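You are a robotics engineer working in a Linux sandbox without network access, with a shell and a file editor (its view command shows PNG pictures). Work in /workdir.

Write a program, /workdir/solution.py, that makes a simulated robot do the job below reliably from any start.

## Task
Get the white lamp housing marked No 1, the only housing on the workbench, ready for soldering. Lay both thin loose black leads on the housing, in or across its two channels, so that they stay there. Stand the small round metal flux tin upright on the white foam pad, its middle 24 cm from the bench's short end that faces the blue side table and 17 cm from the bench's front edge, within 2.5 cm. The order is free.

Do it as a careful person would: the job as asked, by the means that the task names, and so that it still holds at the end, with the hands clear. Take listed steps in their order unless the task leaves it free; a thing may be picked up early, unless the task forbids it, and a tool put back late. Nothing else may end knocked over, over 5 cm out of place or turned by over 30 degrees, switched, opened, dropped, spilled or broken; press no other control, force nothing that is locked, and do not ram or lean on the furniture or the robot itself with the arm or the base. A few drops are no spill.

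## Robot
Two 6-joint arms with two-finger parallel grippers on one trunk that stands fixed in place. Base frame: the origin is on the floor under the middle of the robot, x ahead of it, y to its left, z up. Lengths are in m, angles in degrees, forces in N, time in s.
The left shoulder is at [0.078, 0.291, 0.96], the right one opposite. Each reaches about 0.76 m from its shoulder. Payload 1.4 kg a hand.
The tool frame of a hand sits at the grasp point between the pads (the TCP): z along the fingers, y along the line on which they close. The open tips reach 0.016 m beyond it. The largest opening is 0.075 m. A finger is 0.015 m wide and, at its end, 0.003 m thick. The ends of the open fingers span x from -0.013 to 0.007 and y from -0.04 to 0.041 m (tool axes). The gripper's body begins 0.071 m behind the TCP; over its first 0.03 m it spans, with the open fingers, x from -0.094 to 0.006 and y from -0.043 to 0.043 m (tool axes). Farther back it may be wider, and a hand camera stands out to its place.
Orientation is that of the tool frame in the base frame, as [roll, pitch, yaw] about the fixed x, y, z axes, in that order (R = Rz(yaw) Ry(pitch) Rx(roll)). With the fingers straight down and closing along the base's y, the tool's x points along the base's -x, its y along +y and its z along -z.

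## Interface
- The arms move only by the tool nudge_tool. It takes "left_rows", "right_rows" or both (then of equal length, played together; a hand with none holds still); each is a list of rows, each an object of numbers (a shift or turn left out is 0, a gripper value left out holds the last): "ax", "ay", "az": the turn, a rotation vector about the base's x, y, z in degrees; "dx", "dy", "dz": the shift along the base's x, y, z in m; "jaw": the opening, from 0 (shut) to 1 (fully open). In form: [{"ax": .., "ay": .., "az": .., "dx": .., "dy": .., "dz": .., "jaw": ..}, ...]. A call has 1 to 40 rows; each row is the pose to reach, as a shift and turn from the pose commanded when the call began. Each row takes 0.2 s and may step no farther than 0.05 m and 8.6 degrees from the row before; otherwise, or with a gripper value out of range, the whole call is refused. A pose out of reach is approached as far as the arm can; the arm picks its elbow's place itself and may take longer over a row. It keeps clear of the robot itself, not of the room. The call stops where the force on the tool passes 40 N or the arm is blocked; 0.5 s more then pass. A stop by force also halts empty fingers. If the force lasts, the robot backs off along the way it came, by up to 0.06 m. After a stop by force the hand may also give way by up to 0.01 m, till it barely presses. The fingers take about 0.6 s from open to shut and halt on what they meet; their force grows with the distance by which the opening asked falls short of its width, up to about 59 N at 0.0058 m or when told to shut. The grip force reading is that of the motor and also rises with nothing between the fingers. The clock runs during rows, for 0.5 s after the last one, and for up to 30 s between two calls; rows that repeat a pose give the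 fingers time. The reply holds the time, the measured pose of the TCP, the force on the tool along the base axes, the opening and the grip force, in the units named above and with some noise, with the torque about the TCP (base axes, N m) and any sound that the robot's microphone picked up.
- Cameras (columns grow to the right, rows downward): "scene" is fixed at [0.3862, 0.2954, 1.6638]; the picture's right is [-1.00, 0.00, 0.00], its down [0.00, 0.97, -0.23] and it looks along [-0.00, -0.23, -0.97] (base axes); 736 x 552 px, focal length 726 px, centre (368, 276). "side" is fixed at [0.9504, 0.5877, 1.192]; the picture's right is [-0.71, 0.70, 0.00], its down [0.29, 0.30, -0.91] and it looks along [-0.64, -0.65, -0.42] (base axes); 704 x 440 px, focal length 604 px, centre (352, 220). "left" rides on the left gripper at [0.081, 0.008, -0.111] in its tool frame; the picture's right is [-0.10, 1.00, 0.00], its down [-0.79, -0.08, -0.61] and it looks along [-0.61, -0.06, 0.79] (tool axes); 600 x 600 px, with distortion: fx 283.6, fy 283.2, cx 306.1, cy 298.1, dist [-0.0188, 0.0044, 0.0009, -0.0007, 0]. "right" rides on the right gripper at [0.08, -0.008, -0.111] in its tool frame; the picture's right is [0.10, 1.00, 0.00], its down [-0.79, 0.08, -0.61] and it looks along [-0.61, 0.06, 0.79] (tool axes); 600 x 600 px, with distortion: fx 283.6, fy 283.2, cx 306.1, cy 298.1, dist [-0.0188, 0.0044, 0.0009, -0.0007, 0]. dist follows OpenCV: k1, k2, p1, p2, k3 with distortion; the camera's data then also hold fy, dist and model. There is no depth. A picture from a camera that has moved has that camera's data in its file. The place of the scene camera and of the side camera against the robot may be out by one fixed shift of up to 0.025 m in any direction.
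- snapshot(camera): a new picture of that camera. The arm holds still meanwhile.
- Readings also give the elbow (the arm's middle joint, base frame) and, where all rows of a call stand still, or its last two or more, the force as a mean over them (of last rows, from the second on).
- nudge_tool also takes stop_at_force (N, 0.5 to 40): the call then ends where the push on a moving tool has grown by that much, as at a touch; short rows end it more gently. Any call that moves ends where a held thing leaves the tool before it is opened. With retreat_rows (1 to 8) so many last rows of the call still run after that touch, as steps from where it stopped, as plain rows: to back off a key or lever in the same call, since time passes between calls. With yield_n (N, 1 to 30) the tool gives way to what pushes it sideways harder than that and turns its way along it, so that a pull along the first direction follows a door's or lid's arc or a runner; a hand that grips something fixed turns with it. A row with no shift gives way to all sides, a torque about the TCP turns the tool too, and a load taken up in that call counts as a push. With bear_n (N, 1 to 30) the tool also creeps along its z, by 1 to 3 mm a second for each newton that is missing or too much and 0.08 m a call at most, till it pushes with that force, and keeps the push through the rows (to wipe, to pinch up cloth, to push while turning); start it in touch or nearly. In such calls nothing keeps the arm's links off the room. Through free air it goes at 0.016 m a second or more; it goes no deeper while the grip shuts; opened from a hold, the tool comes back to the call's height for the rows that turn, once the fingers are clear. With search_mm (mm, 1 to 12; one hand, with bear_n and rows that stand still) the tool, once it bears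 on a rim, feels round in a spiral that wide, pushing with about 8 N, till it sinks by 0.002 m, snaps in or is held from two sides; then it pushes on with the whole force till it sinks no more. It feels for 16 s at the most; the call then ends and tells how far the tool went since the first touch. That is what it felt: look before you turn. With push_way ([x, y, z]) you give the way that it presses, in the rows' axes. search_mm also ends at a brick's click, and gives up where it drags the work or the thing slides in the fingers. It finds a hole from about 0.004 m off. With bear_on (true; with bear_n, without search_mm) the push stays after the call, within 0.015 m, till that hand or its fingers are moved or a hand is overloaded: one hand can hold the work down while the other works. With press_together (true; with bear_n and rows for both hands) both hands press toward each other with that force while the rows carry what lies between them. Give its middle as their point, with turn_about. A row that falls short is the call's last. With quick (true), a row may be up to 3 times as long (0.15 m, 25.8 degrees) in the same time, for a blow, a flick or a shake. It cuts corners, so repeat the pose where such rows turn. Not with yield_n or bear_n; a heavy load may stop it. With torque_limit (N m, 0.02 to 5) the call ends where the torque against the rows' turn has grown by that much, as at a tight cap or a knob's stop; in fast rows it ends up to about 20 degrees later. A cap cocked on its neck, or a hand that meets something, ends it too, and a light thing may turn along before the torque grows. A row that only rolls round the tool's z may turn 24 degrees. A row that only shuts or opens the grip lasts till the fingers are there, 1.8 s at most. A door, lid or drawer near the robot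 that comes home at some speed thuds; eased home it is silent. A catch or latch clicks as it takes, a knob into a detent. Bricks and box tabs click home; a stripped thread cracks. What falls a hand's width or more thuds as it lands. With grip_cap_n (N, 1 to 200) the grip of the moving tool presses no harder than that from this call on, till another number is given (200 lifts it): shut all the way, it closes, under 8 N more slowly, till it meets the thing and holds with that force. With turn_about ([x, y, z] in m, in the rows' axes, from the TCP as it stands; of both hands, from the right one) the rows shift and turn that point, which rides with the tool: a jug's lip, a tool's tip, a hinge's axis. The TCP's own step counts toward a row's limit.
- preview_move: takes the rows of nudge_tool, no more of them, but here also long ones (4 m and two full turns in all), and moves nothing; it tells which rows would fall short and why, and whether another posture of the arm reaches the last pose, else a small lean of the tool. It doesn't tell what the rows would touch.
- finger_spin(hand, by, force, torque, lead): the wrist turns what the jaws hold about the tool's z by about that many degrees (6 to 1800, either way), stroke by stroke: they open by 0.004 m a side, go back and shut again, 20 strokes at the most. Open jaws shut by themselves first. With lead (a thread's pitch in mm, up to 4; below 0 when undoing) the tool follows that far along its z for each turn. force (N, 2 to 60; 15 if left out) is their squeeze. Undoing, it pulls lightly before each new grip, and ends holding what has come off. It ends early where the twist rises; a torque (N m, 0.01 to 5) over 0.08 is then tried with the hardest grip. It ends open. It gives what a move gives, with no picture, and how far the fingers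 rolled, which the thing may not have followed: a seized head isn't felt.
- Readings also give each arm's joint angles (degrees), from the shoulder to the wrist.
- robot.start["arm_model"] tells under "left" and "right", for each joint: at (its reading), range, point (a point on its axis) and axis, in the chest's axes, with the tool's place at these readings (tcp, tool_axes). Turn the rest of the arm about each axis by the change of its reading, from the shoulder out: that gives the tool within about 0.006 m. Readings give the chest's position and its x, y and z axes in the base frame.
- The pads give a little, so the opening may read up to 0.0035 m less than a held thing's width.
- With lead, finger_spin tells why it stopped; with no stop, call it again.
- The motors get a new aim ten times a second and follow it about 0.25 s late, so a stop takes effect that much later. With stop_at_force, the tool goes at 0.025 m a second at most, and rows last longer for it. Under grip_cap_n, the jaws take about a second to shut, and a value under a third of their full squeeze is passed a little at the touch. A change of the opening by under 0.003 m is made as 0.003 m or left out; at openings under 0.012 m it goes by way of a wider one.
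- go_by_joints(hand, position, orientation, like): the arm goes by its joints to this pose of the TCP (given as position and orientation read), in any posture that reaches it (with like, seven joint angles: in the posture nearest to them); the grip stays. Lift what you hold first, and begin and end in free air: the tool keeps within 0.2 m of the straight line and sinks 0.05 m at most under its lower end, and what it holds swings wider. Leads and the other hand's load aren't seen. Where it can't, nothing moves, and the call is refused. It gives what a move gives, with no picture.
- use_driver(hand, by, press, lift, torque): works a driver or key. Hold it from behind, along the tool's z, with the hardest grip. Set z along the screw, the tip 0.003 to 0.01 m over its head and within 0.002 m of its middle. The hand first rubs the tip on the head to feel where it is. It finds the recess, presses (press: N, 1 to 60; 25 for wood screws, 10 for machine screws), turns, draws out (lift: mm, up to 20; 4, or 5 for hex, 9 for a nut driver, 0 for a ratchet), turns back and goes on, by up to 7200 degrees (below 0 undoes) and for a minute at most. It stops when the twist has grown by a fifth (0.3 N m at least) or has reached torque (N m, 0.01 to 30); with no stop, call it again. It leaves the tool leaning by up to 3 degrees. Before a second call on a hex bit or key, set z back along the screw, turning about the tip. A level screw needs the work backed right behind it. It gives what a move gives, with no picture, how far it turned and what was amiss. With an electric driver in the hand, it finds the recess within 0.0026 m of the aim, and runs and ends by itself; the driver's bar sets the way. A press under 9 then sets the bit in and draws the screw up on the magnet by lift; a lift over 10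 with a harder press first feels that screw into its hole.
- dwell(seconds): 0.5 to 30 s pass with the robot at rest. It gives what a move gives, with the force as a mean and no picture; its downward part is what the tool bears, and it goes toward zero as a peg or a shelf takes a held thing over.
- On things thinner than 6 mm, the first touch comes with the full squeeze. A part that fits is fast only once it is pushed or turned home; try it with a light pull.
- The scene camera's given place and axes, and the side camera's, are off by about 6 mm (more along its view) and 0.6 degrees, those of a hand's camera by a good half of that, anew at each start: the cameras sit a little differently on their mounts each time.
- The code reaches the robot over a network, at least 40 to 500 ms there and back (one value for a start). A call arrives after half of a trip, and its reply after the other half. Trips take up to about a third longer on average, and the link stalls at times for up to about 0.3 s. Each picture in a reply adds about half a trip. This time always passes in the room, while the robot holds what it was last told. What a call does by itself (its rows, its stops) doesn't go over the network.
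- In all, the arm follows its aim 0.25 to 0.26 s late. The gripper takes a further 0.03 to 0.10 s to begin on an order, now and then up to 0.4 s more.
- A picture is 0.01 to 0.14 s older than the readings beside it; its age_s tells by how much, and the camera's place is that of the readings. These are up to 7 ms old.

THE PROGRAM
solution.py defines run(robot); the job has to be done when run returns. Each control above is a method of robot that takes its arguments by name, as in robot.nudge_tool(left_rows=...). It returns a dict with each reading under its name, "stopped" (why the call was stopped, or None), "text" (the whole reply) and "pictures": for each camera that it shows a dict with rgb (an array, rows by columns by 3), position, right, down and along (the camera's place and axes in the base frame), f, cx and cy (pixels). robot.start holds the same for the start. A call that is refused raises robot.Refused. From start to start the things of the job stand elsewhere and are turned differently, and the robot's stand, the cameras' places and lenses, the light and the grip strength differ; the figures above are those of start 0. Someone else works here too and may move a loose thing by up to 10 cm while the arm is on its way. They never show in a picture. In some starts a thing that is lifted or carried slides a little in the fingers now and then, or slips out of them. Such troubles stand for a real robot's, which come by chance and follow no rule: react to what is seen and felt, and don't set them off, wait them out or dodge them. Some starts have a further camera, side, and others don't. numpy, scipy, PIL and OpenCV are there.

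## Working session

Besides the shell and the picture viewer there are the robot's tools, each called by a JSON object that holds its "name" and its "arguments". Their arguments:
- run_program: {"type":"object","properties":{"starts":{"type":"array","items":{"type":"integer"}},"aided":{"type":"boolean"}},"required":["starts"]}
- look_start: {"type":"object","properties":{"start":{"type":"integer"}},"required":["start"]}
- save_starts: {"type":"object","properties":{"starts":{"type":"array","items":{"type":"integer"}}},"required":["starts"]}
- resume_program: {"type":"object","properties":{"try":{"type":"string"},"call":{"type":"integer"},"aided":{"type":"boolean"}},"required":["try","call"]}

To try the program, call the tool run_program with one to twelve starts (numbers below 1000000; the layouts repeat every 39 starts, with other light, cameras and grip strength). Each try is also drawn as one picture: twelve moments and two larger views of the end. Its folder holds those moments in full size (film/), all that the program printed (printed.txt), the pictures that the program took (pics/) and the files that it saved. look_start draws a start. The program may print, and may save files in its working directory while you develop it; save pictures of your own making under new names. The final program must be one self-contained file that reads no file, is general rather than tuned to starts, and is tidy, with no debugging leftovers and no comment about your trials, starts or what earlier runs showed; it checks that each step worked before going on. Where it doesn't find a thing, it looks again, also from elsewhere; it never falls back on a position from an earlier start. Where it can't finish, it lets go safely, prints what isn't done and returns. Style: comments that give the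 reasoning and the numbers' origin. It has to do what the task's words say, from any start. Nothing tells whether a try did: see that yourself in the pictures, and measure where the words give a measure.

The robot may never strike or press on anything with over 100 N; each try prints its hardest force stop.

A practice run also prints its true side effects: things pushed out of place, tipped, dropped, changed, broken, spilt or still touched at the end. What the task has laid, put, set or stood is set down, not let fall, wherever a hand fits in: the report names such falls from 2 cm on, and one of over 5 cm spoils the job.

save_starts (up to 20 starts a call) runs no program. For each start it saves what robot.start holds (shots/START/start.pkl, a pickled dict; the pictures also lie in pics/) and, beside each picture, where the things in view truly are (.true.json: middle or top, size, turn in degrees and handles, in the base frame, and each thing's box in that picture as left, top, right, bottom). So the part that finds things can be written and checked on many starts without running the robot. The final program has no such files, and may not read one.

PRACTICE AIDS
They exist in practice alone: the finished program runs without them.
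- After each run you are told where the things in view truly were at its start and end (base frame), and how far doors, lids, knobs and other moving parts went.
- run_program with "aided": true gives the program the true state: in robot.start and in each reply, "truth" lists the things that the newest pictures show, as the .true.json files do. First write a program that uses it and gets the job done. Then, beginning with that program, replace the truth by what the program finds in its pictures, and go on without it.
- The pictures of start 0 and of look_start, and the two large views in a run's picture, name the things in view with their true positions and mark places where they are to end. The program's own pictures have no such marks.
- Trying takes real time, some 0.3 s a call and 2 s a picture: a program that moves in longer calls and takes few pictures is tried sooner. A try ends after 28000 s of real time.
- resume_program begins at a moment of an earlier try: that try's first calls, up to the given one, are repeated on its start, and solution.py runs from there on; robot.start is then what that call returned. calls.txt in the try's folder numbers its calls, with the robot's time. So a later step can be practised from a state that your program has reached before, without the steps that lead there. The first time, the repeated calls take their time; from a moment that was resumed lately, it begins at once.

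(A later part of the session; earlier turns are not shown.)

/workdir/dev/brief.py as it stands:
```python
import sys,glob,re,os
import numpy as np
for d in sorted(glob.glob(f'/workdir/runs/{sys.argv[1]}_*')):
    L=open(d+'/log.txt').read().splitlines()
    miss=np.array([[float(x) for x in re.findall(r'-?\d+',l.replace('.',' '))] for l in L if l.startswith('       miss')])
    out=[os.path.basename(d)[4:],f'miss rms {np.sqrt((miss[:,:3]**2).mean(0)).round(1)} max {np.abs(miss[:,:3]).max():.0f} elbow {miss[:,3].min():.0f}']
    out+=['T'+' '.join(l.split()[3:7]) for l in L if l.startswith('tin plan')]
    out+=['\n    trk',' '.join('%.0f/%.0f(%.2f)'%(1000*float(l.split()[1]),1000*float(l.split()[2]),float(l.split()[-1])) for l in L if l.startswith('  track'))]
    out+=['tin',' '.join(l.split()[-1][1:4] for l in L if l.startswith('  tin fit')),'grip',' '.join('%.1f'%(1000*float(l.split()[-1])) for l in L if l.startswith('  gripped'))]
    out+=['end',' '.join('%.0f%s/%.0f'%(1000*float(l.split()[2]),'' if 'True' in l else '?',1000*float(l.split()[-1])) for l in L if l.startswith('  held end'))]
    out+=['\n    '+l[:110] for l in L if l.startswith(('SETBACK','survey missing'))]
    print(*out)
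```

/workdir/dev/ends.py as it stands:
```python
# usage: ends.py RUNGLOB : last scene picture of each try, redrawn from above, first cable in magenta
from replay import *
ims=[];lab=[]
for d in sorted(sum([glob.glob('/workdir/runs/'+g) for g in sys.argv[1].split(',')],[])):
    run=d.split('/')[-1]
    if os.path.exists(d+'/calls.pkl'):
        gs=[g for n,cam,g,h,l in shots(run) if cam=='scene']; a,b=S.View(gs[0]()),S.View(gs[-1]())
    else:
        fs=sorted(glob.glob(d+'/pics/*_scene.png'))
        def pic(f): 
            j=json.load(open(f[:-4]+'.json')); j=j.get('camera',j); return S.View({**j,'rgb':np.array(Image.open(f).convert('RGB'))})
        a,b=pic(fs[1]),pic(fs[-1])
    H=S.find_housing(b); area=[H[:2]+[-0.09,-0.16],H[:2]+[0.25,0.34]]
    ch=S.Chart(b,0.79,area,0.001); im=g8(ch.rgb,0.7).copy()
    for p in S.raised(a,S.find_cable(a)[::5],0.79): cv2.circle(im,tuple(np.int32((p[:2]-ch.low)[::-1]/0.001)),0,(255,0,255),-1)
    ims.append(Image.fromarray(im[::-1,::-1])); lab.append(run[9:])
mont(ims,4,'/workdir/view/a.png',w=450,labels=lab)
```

View /workdir/view/a.png

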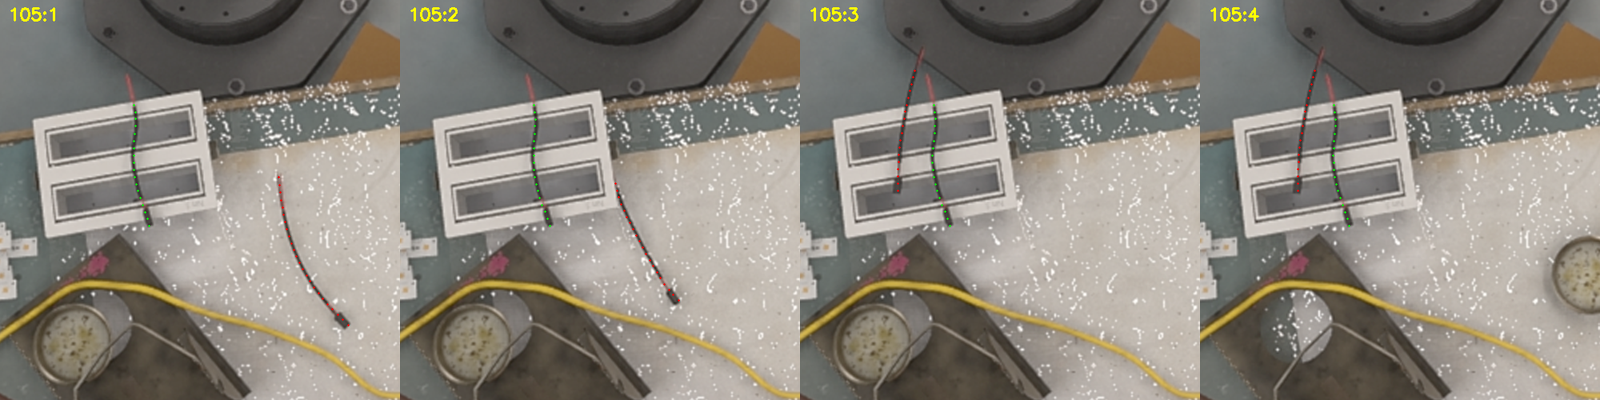

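{"name": "run_program", "arguments": {"starts": [204,205,206,207,208,209,210,211,212,213,214,215]}}

```text
start 204: the program ran to its end; ended at 246 s after 119 calls; force stops 0; side effects: none; picture: runs/021_start204/film.png
truly, at the start (base frame, m): connector lead middle [0.596, 0.143, 0.766], turned -146.0 degrees; lamp housing middle [0.494, 0.0, 0.786], turned -88.0 degrees; connector lead middle [0.585, 0.189, 0.764], turned 9.0 degrees; flux tin middle [0.632, -0.059, 0.783], turned -70.0 degrees; white foam pad top [0.61, 0.26, 0.762], turned -90.0 degrees; led strip middle [0.493, -0.18, 0.761], turned -90.0 degrees; led strip middle [0.502, -0.21, 0.763], turned 94.0 degrees; led strip middle [0.511, -0.211, 0.764], turned -88.0 degrees; led strip middle [0.528, -0.172, 0.762], turned -91.0 degrees; led strip middle [0.528, -0.198, 0.766], turned -90.0 degrees; led strip middle [0.537, -0.167, 0.766], turned -90.0 degrees; led strip middle [0.542, -0.146, 0.761], turned 87.0 degrees; led strip middle [0.553, -0.172, 0.763], turned 89.0 degrees; led strip middle [0.566, -0.169, 0.761], turned -90.0 degrees; led strip middle [0.568, -0.181, 0.765], turned 106.0 degrees; led strip middle [0.576, -0.166, 0.763], turned -92.0 degrees
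truly, at the end (base frame, m): connector lead middle [0.483, 0.012, 0.814], turned -157.0 degrees; lamp housing middle [0.494, 0.0, 0.786], turned -88.0 degrees; connector lead middle [0.498, -0.022, 0.81], turned 0.0 degrees; flux tin middle [0.61, 0.216, 0.773], turned -120.0 degrees; white foam pad top [0.61, 0.26, 0.762], turned -90.0 degrees; board offcut middle [0.499, -0.401, 0.761], turned 173.0 degrees; board offcut middle [0.522, -0.419, 0.761], turned -96.0 degrees; board offcut middle [0.531, -0.437, 0.761], turned -124.0 degrees; tip thermometer middle [0.555, -0.695, 0.775], turned -90.0 degrees; led strip panel middle [0.586, -0.536, 0.761], turned -95.0 degrees; board offcut middle [0.523, -0.323, 0.761], turned -176.0 degrees
truly, parts that move: wire stripper handle turns from 38 (shut) to 0 (open) degrees: -0 at the start, -0 to -0 on the way, -0 at the end
Setback: the thing slipped from the fingers
Done: both leads lie on the housing and the tin stands at its place.

start 205: the program ran to its end; ended at 318 s after 123 calls; force stops 0; side effects: none; picture: runs/021_start205/film.png
truly, at the start (base frame, m): connector lead middle [0.525, 0.118, 0.767], turned 91.0 degrees; lamp housing middle [0.494, -0.1, 0.786], turned -88.0 degrees; connector lead middle [0.604, 0.199, 0.764], turned -80.0 degrees; flux tin middle [0.632, -0.159, 0.783], turned -70.0 degrees; white foam pad top [0.61, 0.16, 0.762], turned -90.0 degrees; led strip middle [0.493, -0.28, 0.761], turned -90.0 degrees; led strip middle [0.528, -0.272, 0.762], turned -91.0 degrees; led strip middle [0.502, -0.31, 0.763], turned 94.0 degrees; led strip middle [0.537, -0.267, 0.766], turned -90.0 degrees; led strip middle [0.542, -0.246, 0.761], turned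 87.0 degrees; led strip middle [0.511, -0.311, 0.764], turned -88.0 degrees; led strip middle [0.528, -0.298, 0.766], turned -90.0 degrees; led strip middle [0.552, -0.272, 0.763], turned 89.0 degrees; led strip middle [0.566, -0.269, 0.761], turned -90.0 degrees; led strip middle [0.568, -0.281, 0.765], turned 106.0 degrees; led strip middle [0.576, -0.266, 0.763], turned -92.0 degrees
truly, at the end (base frame, m): connector lead middle [0.497, -0.054, 0.813], turned -151.0 degrees; lamp housing middle [0.494, -0.1, 0.786], turned -88.0 degrees; connector lead middle [0.502, -0.097, 0.811], turned -8.0 degrees; flux tin middle [0.616, 0.111, 0.773], turned -108.0 degrees; white foam pad top [0.61, 0.16, 0.762], turned -90.0 degrees; board offcut middle [0.499, -0.501, 0.761], turned 173.0 degrees; board offcut middle [0.522, -0.519, 0.761], turned -96.0 degrees; board offcut middle [0.531, -0.537, 0.761], turned -124.0 degrees; board offcut middle [0.523, -0.423, 0.761], turned -176.0 degrees; insulation scrap middle [0.509, -0.388, 0.761], turned -107.0 degrees; wire stripper handle middle [0.547, -0.439, 0.765], turned to -0.0 degrees (shut 38.0, open 0.0); led strip middle [0.502, -0.31, 0.763], turned 94.0 degrees
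truly, parts that move: wire stripper handle turns from 38 (shut) to 0 (open) degrees: -0 at the start, -0 to -0 on the way, -0 at the end; housing carton front flap turns from 0 (shut) to 130 (open) degrees: -0 at the start, -0 to -0 on the way, -0 at the end
Setback: the thing slipped from the fingers
Setback: the tin isn't where it was
Setback: the tin isn't where it was
Done: both leads lie on the housing and the tin stands at its place.

start 206: the program ran to its end; ended at 143 s after 82 calls; force stops 0; side effects: none; picture: runs/021_start206/film.png
truly, at the start (base frame, m): connector lead middle [0.524, 0.074, 0.767], turned -150.0 degrees; lamp housing middle [0.444, -0.05, 0.786], turned -88.0 degrees; connector lead middle [0.506, 0.225, 0.764], turned 74.0 degrees; flux tin middle [0.582, -0.109, 0.783], turned -70.0 degrees; white foam pad top [0.56, 0.21, 0.762], turned -90.0 degrees; led strip middle [0.443, -0.23, 0.761], turned -90.0 degrees; soldering iron plug middle [0.459, 0.2, 0.665], turned -90.0 degrees; led strip middle [0.478, -0.222, 0.762], turned -91.0 degrees; led strip middle [0.452, -0.26, 0.763], turned 94.0 degrees; led strip middle [0.487, -0.217, 0.766], turned -90.0 degrees; led strip middle [0.492, -0.196, 0.761], turned 87.0 degrees; led strip middle [0.461, -0.261, 0.764], turned -88.0 degrees; led strip middle [0.478, -0.248, 0.766], turned -90.0 degrees; led strip middle [0.503, -0.222, 0.763], turned 89.0 degrees; led strip middle [0.516, -0.219, 0.761], turned -90.0 degrees; led strip middle [0.518, -0.231, 0.765], turned 106.0 degrees
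truly, at the end (base frame, m): connector lead middle [0.434, -0.073, 0.812], turned -158.0 degrees; lamp housing middle [0.444, -0.05, 0.786], turned -88.0 degrees; connector lead middle [0.443, -0.04, 0.809], turned -4.0 degrees; flux tin middle [0.56, 0.16, 0.773], turned -79.0 degrees; white foam pad top [0.56, 0.21, 0.762], turned -90.0 degrees; board offcut middle [0.449, -0.451, 0.761], turned 173.0 degrees; board offcut middle [0.472, -0.469, 0.761], turned -96.0 degrees; board offcut middle [0.481, -0.487, 0.761], turned -124.0 degrees; board offcut middle [0.473, -0.373, 0.761], turned -176.0 degrees; wire stripper handle middle [0.497, -0.389, 0.765], turned to -0.0 degrees (shut 38.0, open 0.0); insulation scrap middle [0.459, -0.338, 0.761], turned -107.0 degrees; led strip panel middle [0.536, -0.586, 0.761], turned -95.0 degrees; insulation scrap middle [0.474, -0.353, 0.761], turned -92.0 degrees; insulation scrap middle [0.482, -0.362, 0.761], turned -83.0 degrees; insulation scrap middle [0.478, -0.346, 0.761], turned -70.0 degrees; tip thermometer middle [0.505, -0.745, 0.775], turned -90.0 degrees
truly, parts that move: wire stripper handle turns from 38 (shut) to 0 (open) degrees: -0 at the start, -0 to -0 on the way, -0 at the end; housing carton front flap turns from 0 (shut) to 130 (open) degrees: -0 at the start, -0 to -0 on the way, -0 at the end
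Done: both leads lie on the housing and the tin stands at its place.

start 207: the program ran to its end; ended at 184 s after 104 calls; force stops 0; side effects: none; picture: runs/021_start207/film.png
truly, at the start (base frame, m): connector lead middle [0.497, 0.137, 0.766], turned -145.0 degrees; lamp housing middle [0.394, 0.0, 0.786], turned -88.0 degrees; connector lead middle [0.483, 0.237, 0.764], turned -74.0 degrees; flux tin middle [0.532, -0.059, 0.783], turned -70.0 degrees; white foam pad top [0.51, 0.26, 0.762], turned -90.0 degrees; led strip middle [0.393, -0.18, 0.761], turned -90.0 degrees; led strip middle [0.402, -0.21, 0.763], turned 94.0 degrees; led strip middle [0.428, -0.172, 0.762], turned -91.0 degrees; led strip middle [0.437, -0.167, 0.766], turned -90.0 degrees; led strip middle [0.411, -0.211, 0.764], turned -88.0 degrees; led strip middle [0.442, -0.146, 0.761], turned 87.0 degrees; led strip middle [0.428, -0.198, 0.766], turned -90.0 degrees; led strip middle [0.453, -0.172, 0.763], turned 89.0 degrees; led strip middle [0.466, -0.169, 0.761], turned -90.0 degrees; led strip middle [0.468, -0.181, 0.765], turned 106.0 degrees; soldering iron middle [0.576, -0.1, 0.861], turned 52.0 degrees
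truly, at the end (base frame, m): connector lead middle [0.379, 0.012, 0.814], turned -156.0 degrees; lamp housing middle [0.394, 0.0, 0.786], turned -88.0 degrees; connector lead middle [0.391, -0.025, 0.809], turned 2.0 degrees; flux tin middle [0.512, 0.209, 0.773], turned -80.0 degrees; white foam pad top [0.51, 0.26, 0.762], turned -90.0 degrees; board offcut middle [0.399, -0.401, 0.761], turned 173.0 degrees; board offcut middle [0.431, -0.437, 0.761], turned -124.0 degrees; board offcut middle [0.422, -0.419, 0.761], turned -96.0 degrees; led strip panel middle [0.486, -0.536, 0.761], turned -95.0 degrees; insulation scrap middle [0.442, -0.388, 0.761], turned -122.0 degrees; tip thermometer middle [0.455, -0.695, 0.775], turned -90.0 degrees; insulation scrap middle [0.416, -0.317, 0.761], turned -170.0 degrees; board offcut middle [0.423, -0.323, 0.761], turned -176.0 degrees; wire stripper handle middle [0.447, -0.339, 0.765], turned to -0.0 degrees (shut 38.0, open 0.0); insulation scrap middle [0.424, -0.303, 0.761], turned -92.0 degrees; insulation scrap middle [0.409, -0.288, 0.761], turned -107.0 degrees
truly, parts that move: wire stripper handle turns from 38 (shut) to 0 (open) degrees: -0 at the start, -0 to -0 on the way, -0 at the end
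Setback: the thing slipped from the fingers
Done: both leads lie on the housing and the tin stands at its place.

start 208: the program ran to its end; ended at 154 s after 83 calls; force stops 0; side effects: none; picture: runs/021_start208/film.png
truly, at the start (base frame, m): connector lead middle [0.54, 0.079, 0.767], turned -152.0 degrees; lamp housing middle [0.444, -0.05, 0.786], turned -88.0 degrees; connector lead middle [0.573, 0.18, 0.764], turned -137.0 degrees; flux tin middle [0.582, -0.109, 0.783], turned -70.0 degrees; white foam pad top [0.56, 0.21, 0.762], turned -90.0 degrees; led strip middle [0.443, -0.23, 0.761], turned -90.0 degrees; led strip middle [0.492, -0.196, 0.761], turned 87.0 degrees; led strip middle [0.478, -0.222, 0.762], turned -91.0 degrees; led strip middle [0.487, -0.217, 0.766], turned -90.0 degrees; led strip middle [0.452, -0.26, 0.763], turned 94.0 degrees; led strip middle [0.461, -0.261, 0.764], turned -88.0 degrees; led strip middle [0.478, -0.248, 0.766], turned -90.0 degrees; led strip middle [0.503, -0.222, 0.763], turned 89.0 degrees; led strip middle [0.516, -0.219, 0.761], turned -90.0 degrees; led strip middle [0.526, -0.216, 0.763], turned -92.0 degrees; led strip middle [0.518, -0.231, 0.765], turned 106.0 degrees
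truly, at the end (base frame, m): connector lead middle [0.432, -0.07, 0.814], turned -154.0 degrees; lamp housing middle [0.444, -0.05, 0.786], turned -88.0 degrees; connector lead middle [0.441, -0.019, 0.81], turned -169.0 degrees; flux tin middle [0.557, 0.165, 0.773], turned -79.0 degrees; white foam pad top [0.56, 0.21, 0.762], turned -90.0 degrees; board offcut middle [0.449, -0.451, 0.761], turned 173.0 degrees; board offcut middle [0.472, -0.469, 0.761], turned -96.0 degrees; board offcut middle [0.481, -0.487, 0.761], turned -124.0 degrees; insulation scrap middle [0.492, -0.438, 0.761], turned -122.0 degrees; insulation scrap middle [0.466, -0.367, 0.761], turned -170.0 degrees; board offcut middle [0.473, -0.373, 0.761], turned -176.0 degrees; wire stripper handle middle [0.497, -0.389, 0.765], turned to -0.0 degrees (shut 38.0, open 0.0); insulation scrap middle [0.459, -0.338, 0.761], turned -107.0 degrees; led strip panel middle [0.536, -0.586, 0.761], turned -95.0 degrees; insulation scrap middle [0.474, -0.353, 0.761], turned -92.0 degrees; insulation scrap middle [0.482, -0.362, 0.761], turned -83.0 degrees
truly, parts that move: wire stripper handle turns from 38 (shut) to 0 (open) degrees: -0 at the start, -0 to -0 on the way, -0 at the end; housing carton front flap turns from 0 (shut) to 130 (open) degrees: -0 at the start, -0 to -0 on the way, -0 at the end
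Done: both leads lie on the housing and the tin stands at its place.

start 209: the program ran to its end; ended at 233 s after 119 calls; force stops 0; side effects: none; picture: runs/021_start209/film.png
truly, at the start (base frame, m): connector lead middle [0.585, 0.147, 0.767], turned 35.0 degrees; lamp housing middle [0.494, -0.05, 0.786], turned -88.0 degrees; connector lead middle [0.541, 0.254, 0.764], turned 165.0 degrees; flux tin middle [0.632, -0.109, 0.783], turned -70.0 degrees; white foam pad top [0.61, 0.21, 0.762], turned -90.0 degrees; led strip middle [0.493, -0.23, 0.761], turned -90.0 degrees; led strip middle [0.502, -0.26, 0.763], turned 94.0 degrees; led strip middle [0.528, -0.222, 0.762], turned -91.0 degrees; led strip middle [0.511, -0.261, 0.764], turned -88.0 degrees; led strip middle [0.537, -0.217, 0.766], turned -90.0 degrees; led strip middle [0.542, -0.196, 0.761], turned 87.0 degrees; led strip middle [0.528, -0.248, 0.766], turned -90.0 degrees; led strip middle [0.553, -0.222, 0.763], turned 89.0 degrees; led strip middle [0.566, -0.219, 0.761], turned -90.0 degrees; led strip middle [0.568, -0.231, 0.765], turned 106.0 degrees; led strip middle [0.576, -0.216, 0.763], turned -92.0 degrees
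truly, at the end (base frame, m): connector lead middle [0.495, -0.071, 0.812], turned 23.0 degrees; lamp housing middle [0.494, -0.05, 0.786], turned -88.0 degrees; connector lead middle [0.494, -0.017, 0.811], turned -167.0 degrees; flux tin middle [0.613, 0.16, 0.773], turned -92.0 degrees; white foam pad top [0.61, 0.21, 0.762], turned -90.0 degrees; board offcut middle [0.499, -0.451, 0.761], turned 173.0 degrees; board offcut middle [0.522, -0.469, 0.761], turned -96.0 degrees; board offcut middle [0.531, -0.487, 0.761], turned -124.0 degrees; board offcut middle [0.523, -0.373, 0.761], turned -176.0 degrees; insulation scrap middle [0.509, -0.338, 0.761], turned -107.0 degrees; wire stripper handle middle [0.547, -0.389, 0.765], turned to -0.0 degrees (shut 38.0, open 0.0); insulation scrap middle [0.528, -0.346, 0.761], turned -70.0 degrees; led strip panel middle [0.586, -0.586, 0.761], turned -95.0 degrees
truly, parts that move: wire stripper handle turns from 38 (shut) to 0 (open) degrees: -0 at the start, -0 to -0 on the way, -0 at the end; soldering iron switch turns from -11 (shut) to 11 (open) degrees: 11 at the start, 11 to 11 on the way, 11 at the end
Setback: the thing slipped from the fingers
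Done: both leads lie on the housing and the tin stands at its place.

start 210: the program ran to its end; ended at 275 s after 128 calls; force stops 0; side effects: none; picture: runs/021_start210/film.png
truly, at the start (base frame, m): connector lead middle [0.53, 0.199, 0.767], turned -57.0 degrees; lamp housing middle [0.494, 0.0, 0.786], turned -88.0 degrees; connector lead middle [0.695, 0.221, 0.764], turned 44.0 degrees; flux tin middle [0.632, -0.059, 0.783], turned -70.0 degrees; white foam pad top [0.61, 0.26, 0.762], turned -90.0 degrees; soldering iron plug middle [0.509, 0.25, 0.665], turned -90.0 degrees; led strip middle [0.493, -0.18, 0.761], turned -90.0 degrees; led strip middle [0.502, -0.21, 0.763], turned 94.0 degrees; led strip middle [0.528, -0.172, 0.762], turned -91.0 degrees; led strip middle [0.511, -0.211, 0.764], turned -88.0 degrees; led strip middle [0.537, -0.167, 0.766], turned -90.0 degrees; led strip middle [0.542, -0.146, 0.761], turned 87.0 degrees; led strip middle [0.528, -0.198, 0.766], turned -90.0 degrees; led strip middle [0.553, -0.172, 0.763], turned 89.0 degrees; led strip middle [0.566, -0.169, 0.761], turned -90.0 degrees; led strip middle [0.568, -0.181, 0.765], turned 106.0 degrees
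truly, at the end (base frame, m): connector lead middle [0.484, 0.023, 0.808], turned 33.0 degrees; lamp housing middle [0.494, 0.0, 0.786], turned -88.0 degrees; connector lead middle [0.498, -0.006, 0.811], turned 11.0 degrees; flux tin middle [0.612, 0.206, 0.773], turned -81.0 degrees; white foam pad top [0.61, 0.26, 0.762], turned -90.0 degrees; board offcut middle [0.499, -0.401, 0.761], turned 173.0 degrees; board offcut middle [0.522, -0.419, 0.761], turned -96.0 degrees; board offcut middle [0.531, -0.437, 0.761], turned -124.0 degrees; tip thermometer middle [0.555, -0.695, 0.775], turned -90.0 degrees; led strip panel middle [0.586, -0.536, 0.761], turned -95.0 degrees; board offcut middle [0.523, -0.323, 0.761], turned -176.0 degrees
truly, parts that move: housing carton front flap turns from 0 (shut) to 130 (open) degrees: -0 at the start, -0 to -0 on the way, -0 at the end
Setback: the thing slipped from the fingers
Done: both leads lie on the housing and the tin stands at its place.

start 211: the program ran to its end; ended at 198 s after 106 calls; force stops 0; side effects: none; picture: runs/021_start211/film.png
truly, at the start (base frame, m): connector lead middle [0.544, 0.078, 0.767], turned -1.0 degrees; lamp housing middle [0.494, -0.05, 0.786], turned -88.0 degrees; connector lead middle [0.543, 0.143, 0.764], turned 19.0 degrees; flux tin middle [0.632, -0.109, 0.783], turned -70.0 degrees; white foam pad top [0.61, 0.21, 0.762], turned -90.0 degrees; led strip middle [0.493, -0.23, 0.761], turned -90.0 degrees; led strip middle [0.528, -0.222, 0.762], turned -91.0 degrees; led strip middle [0.502, -0.26, 0.763], turned 94.0 degrees; led strip middle [0.542, -0.196, 0.761], turned 87.0 degrees; led strip middle [0.537, -0.217, 0.766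], turned -90.0 degrees; led strip middle [0.511, -0.261, 0.764], turned -88.0 degrees; led strip middle [0.528, -0.248, 0.766], turned -90.0 degrees; soldering iron plug middle [0.509, 0.2, 0.665], turned -90.0 degrees; led strip middle [0.553, -0.221, 0.763], turned 89.0 degrees; led strip middle [0.566, -0.219, 0.761], turned -90.0 degrees; led strip middle [0.568, -0.231, 0.765], turned 106.0 degrees
truly, at the end (base frame, m): connector lead middle [0.494, -0.073, 0.812], turned 29.0 degrees; lamp housing middle [0.494, -0.05, 0.786], turned -88.0 degrees; connector lead middle [0.499, -0.038, 0.81], turned -1.0 degrees; flux tin middle [0.61, 0.156, 0.773], turned -82.0 degrees; white foam pad top [0.61, 0.21, 0.762], turned -90.0 degrees; board offcut middle [0.499, -0.451, 0.761], turned 173.0 degrees; board offcut middle [0.522, -0.469, 0.761], turned -96.0 degrees; board offcut middle [0.531, -0.487, 0.761], turned -124.0 degrees; board offcut middle [0.523, -0.373, 0.761], turned -176.0 degrees; insulation scrap middle [0.509, -0.338, 0.761], turned -107.0 degrees; wire stripper handle middle [0.547, -0.389, 0.765], turned to -0.0 degrees (shut 38.0, open 0.0); insulation scrap middle [0.528, -0.346, 0.761], turned -70.0 degrees; led strip panel middle [0.586, -0.586, 0.761], turned -95.0 degrees
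truly, parts that move: wire stripper handle turns from 38 (shut) to 0 (open) degrees: -0 at the start, -0 to -0 on the way, -0 at the end
Done: both leads lie on the housing and the tin stands at its place.

start 212: the program ran to its end; ended at 160 s after 83 calls; force stops 0; side effects: none; picture: runs/021_start212/film.png
truly, at the start (base frame, m): connector lead middle [0.527, 0.128, 0.767], turned 148.0 degrees; lamp housing middle [0.444, -0.05, 0.786], turned -88.0 degrees; connector lead middle [0.638, 0.155, 0.769], turned 105.0 degrees; flux tin middle [0.582, -0.109, 0.783], turned -70.0 degrees; white foam pad top [0.56, 0.21, 0.762], turned -90.0 degrees; led strip middle [0.443, -0.23, 0.761], turned -90.0 degrees; led strip middle [0.492, -0.196, 0.761], turned 87.0 degrees; led strip middle [0.478, -0.222, 0.762], turned -91.0 degrees; led strip middle [0.487, -0.217, 0.766], turned -90.0 degrees; led strip middle [0.452, -0.26, 0.763], turned 94.0 degrees; led strip middle [0.461, -0.261, 0.764], turned -88.0 degrees; led strip middle [0.478, -0.248, 0.766], turned -90.0 degrees; led strip middle [0.503, -0.221, 0.763], turned 89.0 degrees; led strip middle [0.516, -0.219, 0.761], turned -90.0 degrees; led strip middle [0.518, -0.231, 0.765], turned 106.0 degrees; led strip middle [0.526, -0.216, 0.763], turned -92.0 degrees
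truly, at the end (base frame, m): connector lead middle [0.434, -0.036, 0.812], turned -154.0 degrees; lamp housing middle [0.444, -0.05, 0.786], turned -88.0 degrees; connector lead middle [0.452, -0.058, 0.81], turned -171.0 degrees; flux tin middle [0.557, 0.164, 0.773], turned -76.0 degrees; white foam pad top [0.56, 0.21, 0.762], turned -90.0 degrees; board offcut middle [0.449, -0.451, 0.761], turned 173.0 degrees; board offcut middle [0.472, -0.469, 0.761], turned -96.0 degrees; board offcut middle [0.481, -0.487, 0.761], turned -124.0 degrees; board offcut middle [0.473, -0.373, 0.761], turned -176.0 degrees; wire stripper handle middle [0.497, -0.389, 0.765], turned to -0.0 degrees (shut 38.0, open 0.0); insulation scrap middle [0.459, -0.338, 0.761], turned -107.0 degrees; insulation scrap middle [0.474, -0.353, 0.761], turned -92.0 degrees; led strip panel middle [0.536, -0.586, 0.761], turned -95.0 degrees; insulation scrap middle [0.478, -0.346, 0.761], turned -70.0 degrees; insulation scrap middle [0.508, -0.354, 0.761], turned -39.0 degrees; tip thermometer middle [0.505, -0.745, 0.775], turned -90.0 degrees
truly, parts that move: wire stripper handle turns from 38 (shut) to 0 (open) degrees: -0 at the start, -0 to -0 on the way, -0 at the end
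Done: both leads lie on the housing and the tin stands at its place.

start 213: the program ran to its end; ended at 154 s after 81 calls; force stops 0; side effects: none; picture: runs/021_start213/film.png
truly, at the start (base frame, m): connector lead middle [0.551, 0.096, 0.767], turned 20.0 degrees; lamp housing middle [0.444, -0.05, 0.786], turned -88.0 degrees; connector lead middle [0.539, 0.205, 0.764], turned 125.0 degrees; flux tin middle [0.582, -0.109, 0.783], turned -70.0 degrees; white foam pad top [0.56, 0.21, 0.762], turned -90.0 degrees; led strip middle [0.443, -0.23, 0.761], turned -90.0 degrees; led strip middle [0.492, -0.196, 0.761], turned 87.0 degrees; led strip middle [0.478, -0.222, 0.762], turned -91.0 degrees; led strip middle [0.487, -0.217, 0.766], turned -90.0 degrees; led strip middle [0.452, -0.26, 0.763], turned 94.0 degrees; led strip middle [0.478, -0.248, 0.766], turned -90.0 degrees; led strip middle [0.461, -0.261, 0.764], turned -88.0 degrees; led strip middle [0.503, -0.222, 0.763], turned 89.0 degrees; led strip middle [0.516, -0.219, 0.761], turned -90.0 degrees; led strip middle [0.526, -0.216, 0.763], turned -92.0 degrees; led strip middle [0.518, -0.231, 0.765], turned 106.0 degrees
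truly, at the end (base frame, m): connector lead middle [0.439, -0.068, 0.81], turned 31.0 degrees; lamp housing middle [0.444, -0.05, 0.786], turned -88.0 degrees; connector lead middle [0.44, -0.023, 0.81], turned -170.0 degrees; flux tin middle [0.567, 0.161, 0.773], turned -67.0 degrees; white foam pad top [0.56, 0.21, 0.762], turned -90.0 degrees; board offcut middle [0.449, -0.451, 0.761], turned 173.0 degrees; board offcut middle [0.472, -0.469, 0.761], turned -96.0 degrees; board offcut middle [0.481, -0.487, 0.761], turned -124.0 degrees; board offcut middle [0.473, -0.373, 0.761], turned -176.0 degrees; wire stripper handle middle [0.497, -0.389, 0.765], turned to -0.0 degrees (shut 38.0, open 0.0); insulation scrap middle [0.459, -0.338, 0.761], turned -107.0 degrees; led strip panel middle [0.536, -0.586, 0.761], turned -95.0 degrees; insulation scrap middle [0.478, -0.346, 0.761], turned -70.0 degrees; insulation scrap middle [0.508, -0.354, 0.761], turned -39.0 degrees; tip thermometer middle [0.505, -0.745, 0.775], turned -90.0 degrees; led strip middle [0.452, -0.26, 0.763], turned 94.0 degrees
truly, parts that move: wire stripper handle turns from 38 (shut) to 0 (open) degrees: -0 at the start, -0 to -0 on the way, -0 at the end; housing carton front flap turns from 0 (shut) to 130 (open) degrees: -0 at the start, -0 to -0 on the way, -0 at the end
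Done: both leads lie on the housing and the tin stands at its place.

start 214: the program ran to its end; ended at 167 s after 86 calls; force stops 0; side effects: none; picture: runs/021_start214/film.png
truly, at the start (base frame, m): connector lead middle [0.447, 0.258, 0.767], turned -18.0 degrees; lamp housing middle [0.394, 0.0, 0.786], turned -88.0 degrees; connector lead middle [0.505, 0.165, 0.764], turned -175.0 degrees; flux tin middle [0.532, -0.059, 0.783], turned -70.0 degrees; white foam pad top [0.51, 0.26, 0.762], turned -90.0 degrees; led strip middle [0.393, -0.18, 0.761], turned -90.0 degrees; led strip middle [0.442, -0.146, 0.761], turned 87.0 degrees; led strip middle [0.428, -0.172, 0.762], turned -91.0 degrees; led strip middle [0.437, -0.167, 0.766], turned -90.0 degrees; led strip middle [0.402, -0.21, 0.763], turned 94.0 degrees; led strip middle [0.411, -0.211, 0.764], turned -88.0 degrees; led strip middle [0.428, -0.198, 0.766], turned -90.0 degrees; led strip middle [0.453, -0.172, 0.763], turned 89.0 degrees; led strip middle [0.466, -0.169, 0.761], turned -90.0 degrees; soldering iron middle [0.576, -0.1, 0.861], turned 52.0 degrees; led strip middle [0.468, -0.181, 0.765], turned 106.0 degrees
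truly, at the end (base frame, m): connector lead middle [0.384, 0.021, 0.809], turned 30.0 degrees; lamp housing middle [0.394, -0.001, 0.786], turned -88.0 degrees; connector lead middle [0.388, -0.008, 0.81], turned -170.0 degrees; flux tin middle [0.512, 0.22, 0.773], turned -77.0 degrees; white foam pad top [0.51, 0.26, 0.762], turned -90.0 degrees; board offcut middle [0.399, -0.401, 0.761], turned 173.0 degrees; board offcut middle [0.431, -0.437, 0.761], turned -124.0 degrees; board offcut middle [0.422, -0.419, 0.761], turned -96.0 degrees; tip thermometer middle [0.455, -0.695, 0.775], turned -90.0 degrees; led strip panel middle [0.486, -0.536, 0.761], turned -95.0 degrees; insulation scrap middle [0.442, -0.388, 0.761], turned -122.0 degrees; insulation scrap middle [0.395, -0.33, 0.761], turned -178.0 degrees; insulation scrap middle [0.416, -0.317, 0.761], turned -170.0 degrees; board offcut middle [0.423, -0.323, 0.761], turned -176.0 degrees; wire stripper handle middle [0.447, -0.339, 0.765], turned to -0.0 degrees (shut 38.0, open 0.0); insulation scrap middle [0.432, -0.312, 0.761], turned -83.0 degrees
truly, parts that move: wire stripper handle turns from 38 (shut) to 0 (open) degrees: -0 at the start, -0 to -0 on the way, -0 at the end; housing carton front flap turns from 0 (shut) to 130 (open) degrees: -0 at the start, -0 to -0 on the way, -0 at the end
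Done: both leads lie on the housing and the tin stands at its place.

start 215: the program ran to its end; ended at 136 s after 85 calls; force stops 0; side effects: none; picture: runs/021_start215/film.png
truly, at the start (base frame, m): connector lead middle [0.549, 0.186, 0.767], turned -167.0 degrees; lamp housing middle [0.444, 0.0, 0.786], turned -88.0 degrees; connector lead middle [0.539, 0.286, 0.764], turned -163.0 degrees; flux tin middle [0.582, -0.059, 0.783], turned -70.0 degrees; white foam pad top [0.56, 0.26, 0.762], turned -90.0 degrees; led strip middle [0.443, -0.18, 0.761], turned -90.0 degrees; led strip middle [0.478, -0.172, 0.762], turned -91.0 degrees; led strip middle [0.492, -0.146, 0.761], turned 87.0 degrees; led strip middle [0.487, -0.167, 0.766], turned -90.0 degrees; led strip middle [0.452, -0.21, 0.763], turned 94.0 degrees; led strip middle [0.461, -0.211, 0.764], turned -88.0 degrees; led strip middle [0.478, -0.198, 0.766], turned -90.0 degrees; led strip middle [0.503, -0.171, 0.763], turned 89.0 degrees; led strip middle [0.516, -0.169, 0.761], turned -90.0 degrees; led strip middle [0.518, -0.181, 0.765], turned 106.0 degrees; led strip middle [0.526, -0.166, 0.763], turned -92.0 degrees
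truly, at the end (base frame, m): connector lead middle [0.428, 0.018, 0.811], turned -157.0 degrees; lamp housing middle [0.444, 0.0, 0.786], turned -88.0 degrees; connector lead middle [0.441, -0.01, 0.81], turned -172.0 degrees; flux tin middle [0.568, 0.215, 0.773], turned -60.0 degrees; white foam pad top [0.56, 0.26, 0.762], turned -90.0 degrees; board offcut middle [0.449, -0.401, 0.761], turned 173.0 degrees; board offcut middle [0.472, -0.419, 0.761], turned -96.0 degrees; board offcut middle [0.481, -0.437, 0.761], turned -124.0 degrees; tip thermometer middle [0.505, -0.695, 0.775], turned -90.0 degrees; insulation scrap middle [0.492, -0.388, 0.761], turned -122.0 degrees; led strip panel middle [0.536, -0.536, 0.761], turned -95.0 degrees; insulation scrap middle [0.466, -0.317, 0.761], turned -170.0 degrees; board offcut middle [0.473, -0.323, 0.761], turned -176.0 degrees; wire stripper handle middle [0.497, -0.339, 0.765], turned to -0.0 degrees (shut 38.0, open 0.0); insulation scrap middle [0.482, -0.312, 0.761], turned -83.0 degrees; insulation scrap middle [0.474, -0.303, 0.761], turned -92.0 degrees
truly, parts that move: wire stripper handle turns from 38 (shut) to 0 (open) degrees: -0 at the start, -0 to -0 on the way, -0 at the end
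Done: both leads lie on the housing and the tin stands at its place.
```

```bash
cd /workdir/dev; python3 ends.py '021*'; python3 brief.py 021 | cut -c1-200; grep -E '^survey|tin fit|tin plan|SETBACK|tin cand' ../runs/021_start205/log.txt | cut -c1-130 | tail -40
```

```text
start204 miss rms [1.2 1.4 2.9] max 9 elbow 30 Tright 1 (42, 49) Tright 1 (84, 49) Tleft 1 (30, 22) 
    trk 0/1(0.99) 2/2(1.00) 5/0(1.00) 2/3(1.00) tin .70 .72 .70 .81 .89 .82 .66 .66 .67 grip 2.4 2.5 3.9 4.3 4.5 end 72/70 69/70 
    SETBACK the thing slipped from the fingers
start205 miss rms [1.6 1.5 2.7] max 9 elbow 31 Tright 1 (42, 49) Tright -1 (18, 49) Tright -1 (18, 49) Tright 1 (90, 49) 
    trk 10/4(1.00) 8/-2(1.00) 10/9(1.00) 8/-2(1.00) tin .69 .71 .75 .76 .68 .52 .77 .68 .49 .68 .76 .81 grip 2.6 2.6 3.9 3.9 end 74/70 66/70 
    SETBACK the thing slipped from the fingers 
    SETBACK the tin isn't where it was 
    SETBACK the tin isn't where it was
start206 miss rms [1.5 1.1 2.7] max 7 elbow 37 Tright 1 (48, 49) 
    trk -5/-5(1.00) 3/-0(1.00) 0/-1(1.00) 2/-1(1.00) tin .71 .75 .76 grip 2.7 2.7 3.7 end 68/70 65/70
start207 miss rms [1.8 1.5 2.2] max 5 elbow 48 Tright 1 (48, 49) Tleft -1 (-54, 28) 
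    trk 5/-13(1.00) 3/0(1.00) 10/5(1.00) -3/0(1.00) tin .70 .71 .76 .63 .61 .62 grip 2.5 2.5 3.9 3.9 end 70/70 67/70 
    SETBACK the thing slipped from the fingers
start208 miss rms [1.9 1.6 3.1] max 11 elbow 33 Tright 1 (48, 49) 
    trk 5/1(1.00) 2/-0(1.00) 10/-4(1.00) -8/-1(1.00) tin .73 .75 .76 grip 2.7 2.3 3.8 end 70/70 75/70
start209 miss rms [1.5 1.2 3. ] max 10 elbow 32 Tright 1 (48, 49) Tright 1 (36, 46) Tleft -1 (-42, 25) 
    trk -10/-11(1.00) 7/-2(0.99) 5/3(1.00) 2/2(1.00) tin .67 .70 .74 .69 .68 .68 .63 .63 .63 grip 2.4 2.6 4.0 3.2 4.0 end 78/70 54/58 
    SETBACK the thing slipped from the fingers
start210 miss rms [1.6 1.3 2.1] max 5 elbow 33 Tright 1 (48, 49) Tleft -1 (-36, 22) 
    trk 0/-4(1.00) -2/-1(1.00) 0/1(0.99) -5/2(1.00) 10/-1(0.99) 0/-1(0.98) tin .69 .73 .75 .64 .64 .66 grip 2.5 2.3 2.3 4.6 2.8 end 60/70 62/58 62/70 
    SETBACK the thing slipped from the fingers
start211 miss rms [1.5 1.5 2.9] max 6 elbow 33 Tright 1 (48, 49) Tleft -1 (-42, 25) 
    trk -5/0(1.00) 2/2(1.00) -5/-4(1.00) 7/-4(1.00) tin .71 .77 .75 .64 .65 .65 grip 2.4 2.5 3.7 3.2 end 68/70 46/58
start212 miss rms [1.8 1.6 4.1] max 16 elbow 31 Tright 1 (42, 49) 
    trk 0/-13(1.00) -3/0(1.00) 0/-17(1.00) 7/0(1.00) tin .71 .69 .70 grip 2.7 2.4 3.4 end 66/70 68/58
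start213 miss rms [1.5 1.5 2.3] max 5 elbow 34 Tright 1 (36, 49) 
    trk 0/1(1.00) 7/-1(1.00) 5/-3(1.00) 0/-2(0.99) tin .67 .67 .70 grip 2.4 2.7 4.4 end 68/70 52/70
start214 miss rms [1.8 1.7 2.1] max 6 elbow 37 Tright 1 (48, 49) 
    trk 5/1(1.00) -2/3(1.00) -10/-9(1.00) 5/-2(1.00) tin .70 .73 .78 grip 2.3 2.7 3.9 end 70/70 66/70
start215 miss rms [2.2 1.5 2.7] max 6 elbow 41 Tleft -1 (-60, 37) 
    trk 0/-5(1.00) -2/-2(1.00) 5/4(1.00) -3/1(1.00) tin .59 .60 .63 grip 2.5 2.7 4.6 end 72/70 58/70
  tin candidate [0.621 0.4965] 0.2628 0.875
survey housing [0.4878 -0.107 0.811 91.1817 0. 0.] tin [0.6265 -0.1674 0.795] goal [0.6054 0.1027] loose ([0.5243 0.1074 0.766]) l
  tin candidate [0.6265 -0.1674] 0.5778 1
  tin candidate [0.621 0.4965] 0.2616 0.8691
survey housing [0.4874 -0.107 0.811 91.2867 0. 0.] tin [0.6265 -0.1674 0.795] goal [0.6054 0.1027] loose () laid ([0.5015 -0.0967 
tin plan 3.426 right 1 (42, 49) [0.6054 0.1027 0.785] (42, 49)
  tin candidate [0.6286 -0.1624] 0.575 1
  tin fit [0.6327 -0.1593 0.7913 0. -1.4928 0.584] 0.6917
  tin fit [0.6349 -0.1567 0.7911 0. -1.8545 0.3146] 0.7185
  tin fit [0.6321 -0.1594 0.7927 0. -1.7045 1.1154] 0.7576
SETBACK the thing slipped from the fingers
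  tin candidate [0.5987 -0.1544] 0.4647 0.9978
  tin candidate [0.6211 0.4965] 0.2599 0.8654
survey housing [0.4875 -0.107 0.811 91.2287 0. 0.] tin [0.5987 -0.1544 0.795] goal [0.6054 0.1027] loose () laid ([0.4902 -0.0932 
tin plan 3.038 right -1 (18, 49) [0.6054 0.1027 0.785] (18, 49)
  tin candidate [0.5885 -0.1599] 0.4529 0.8098
  tin fit [0.6132 -0.1469 0.7894 0. -7.6082 22.5819] 0.7697
  tin fit [0.6169 -0.1447 0.7889 0. -7.5158 22.7377] 0.684
  tin fit [0.6131 -0.148 0.7977 0. -8.1925 12.063] 0.5283
SETBACK the tin isn't where it was
  tin candidate [0.5987 -0.1547] 0.4662 0.9978
  tin candidate [0.621 0.4965] 0.2625 0.8684
survey housing [0.4875 -0.107 0.811 91.1867 0. 0.] tin [0.5987 -0.1547 0.795] goal [0.6054 0.1027] loose () laid ([0.4911 -0.0937 
tin plan 5.069 right -1 (18, 49) [0.6054 0.1027 0.785] (18, 49)
  tin candidate [0.5881 -0.1614] 0.4544 0.7814
  tin fit [0.6139 -0.1477 0.7894 0. -7.645 22.4994] 0.771
  tin fit [0.6132 -0.1458 0.7897 0. -9.8375 26.7017] 0.6886
  tin fit [0.6169 -0.1431 0.793 0. -3.1612 17.746] 0.4926
SETBACK the tin isn't where it was
  tin candidate [0.5986 -0.1545] 0.4667 0.9978
  tin candidate [0.6309 0.4964] 0.2424 0.8674
survey housing [0.4873 -0.107 0.811 91.1858 0. 0.] tin [0.5986 -0.1545 0.795] goal [0.6054 0.1027] loose () laid ([0.49 -0.0935 0.
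tin plan 5.246 right 1 (90, 49) [0.6054 0.1027 0.785] (45, 49)
  tin candidate [0.5976 -0.1501] 0.4752 0.7691
  tin fit [0.6149 -0.1421 0.7916 0. -7.9624 20.9962] 0.6859
  tin fit [0.6158 -0.1419 0.7926 0. -6.972 22.2715] 0.7612
  tin fit [0.6157 -0.1414 0.7924 0. -5.9428 21.7825] 0.8162
  tin candidate [0.6137 0.1033] 0.6388 0.9982
  tin candidate [0.6215 0.4965] 0.2614 0.8731
survey housing [0.4875 -0.107 0.811 91.2663 0. 0.] tin [0.6137 0.1033 0.785] goal [0.6054 0.1027] loose () laid ([0.5015 -0.0967 0
```

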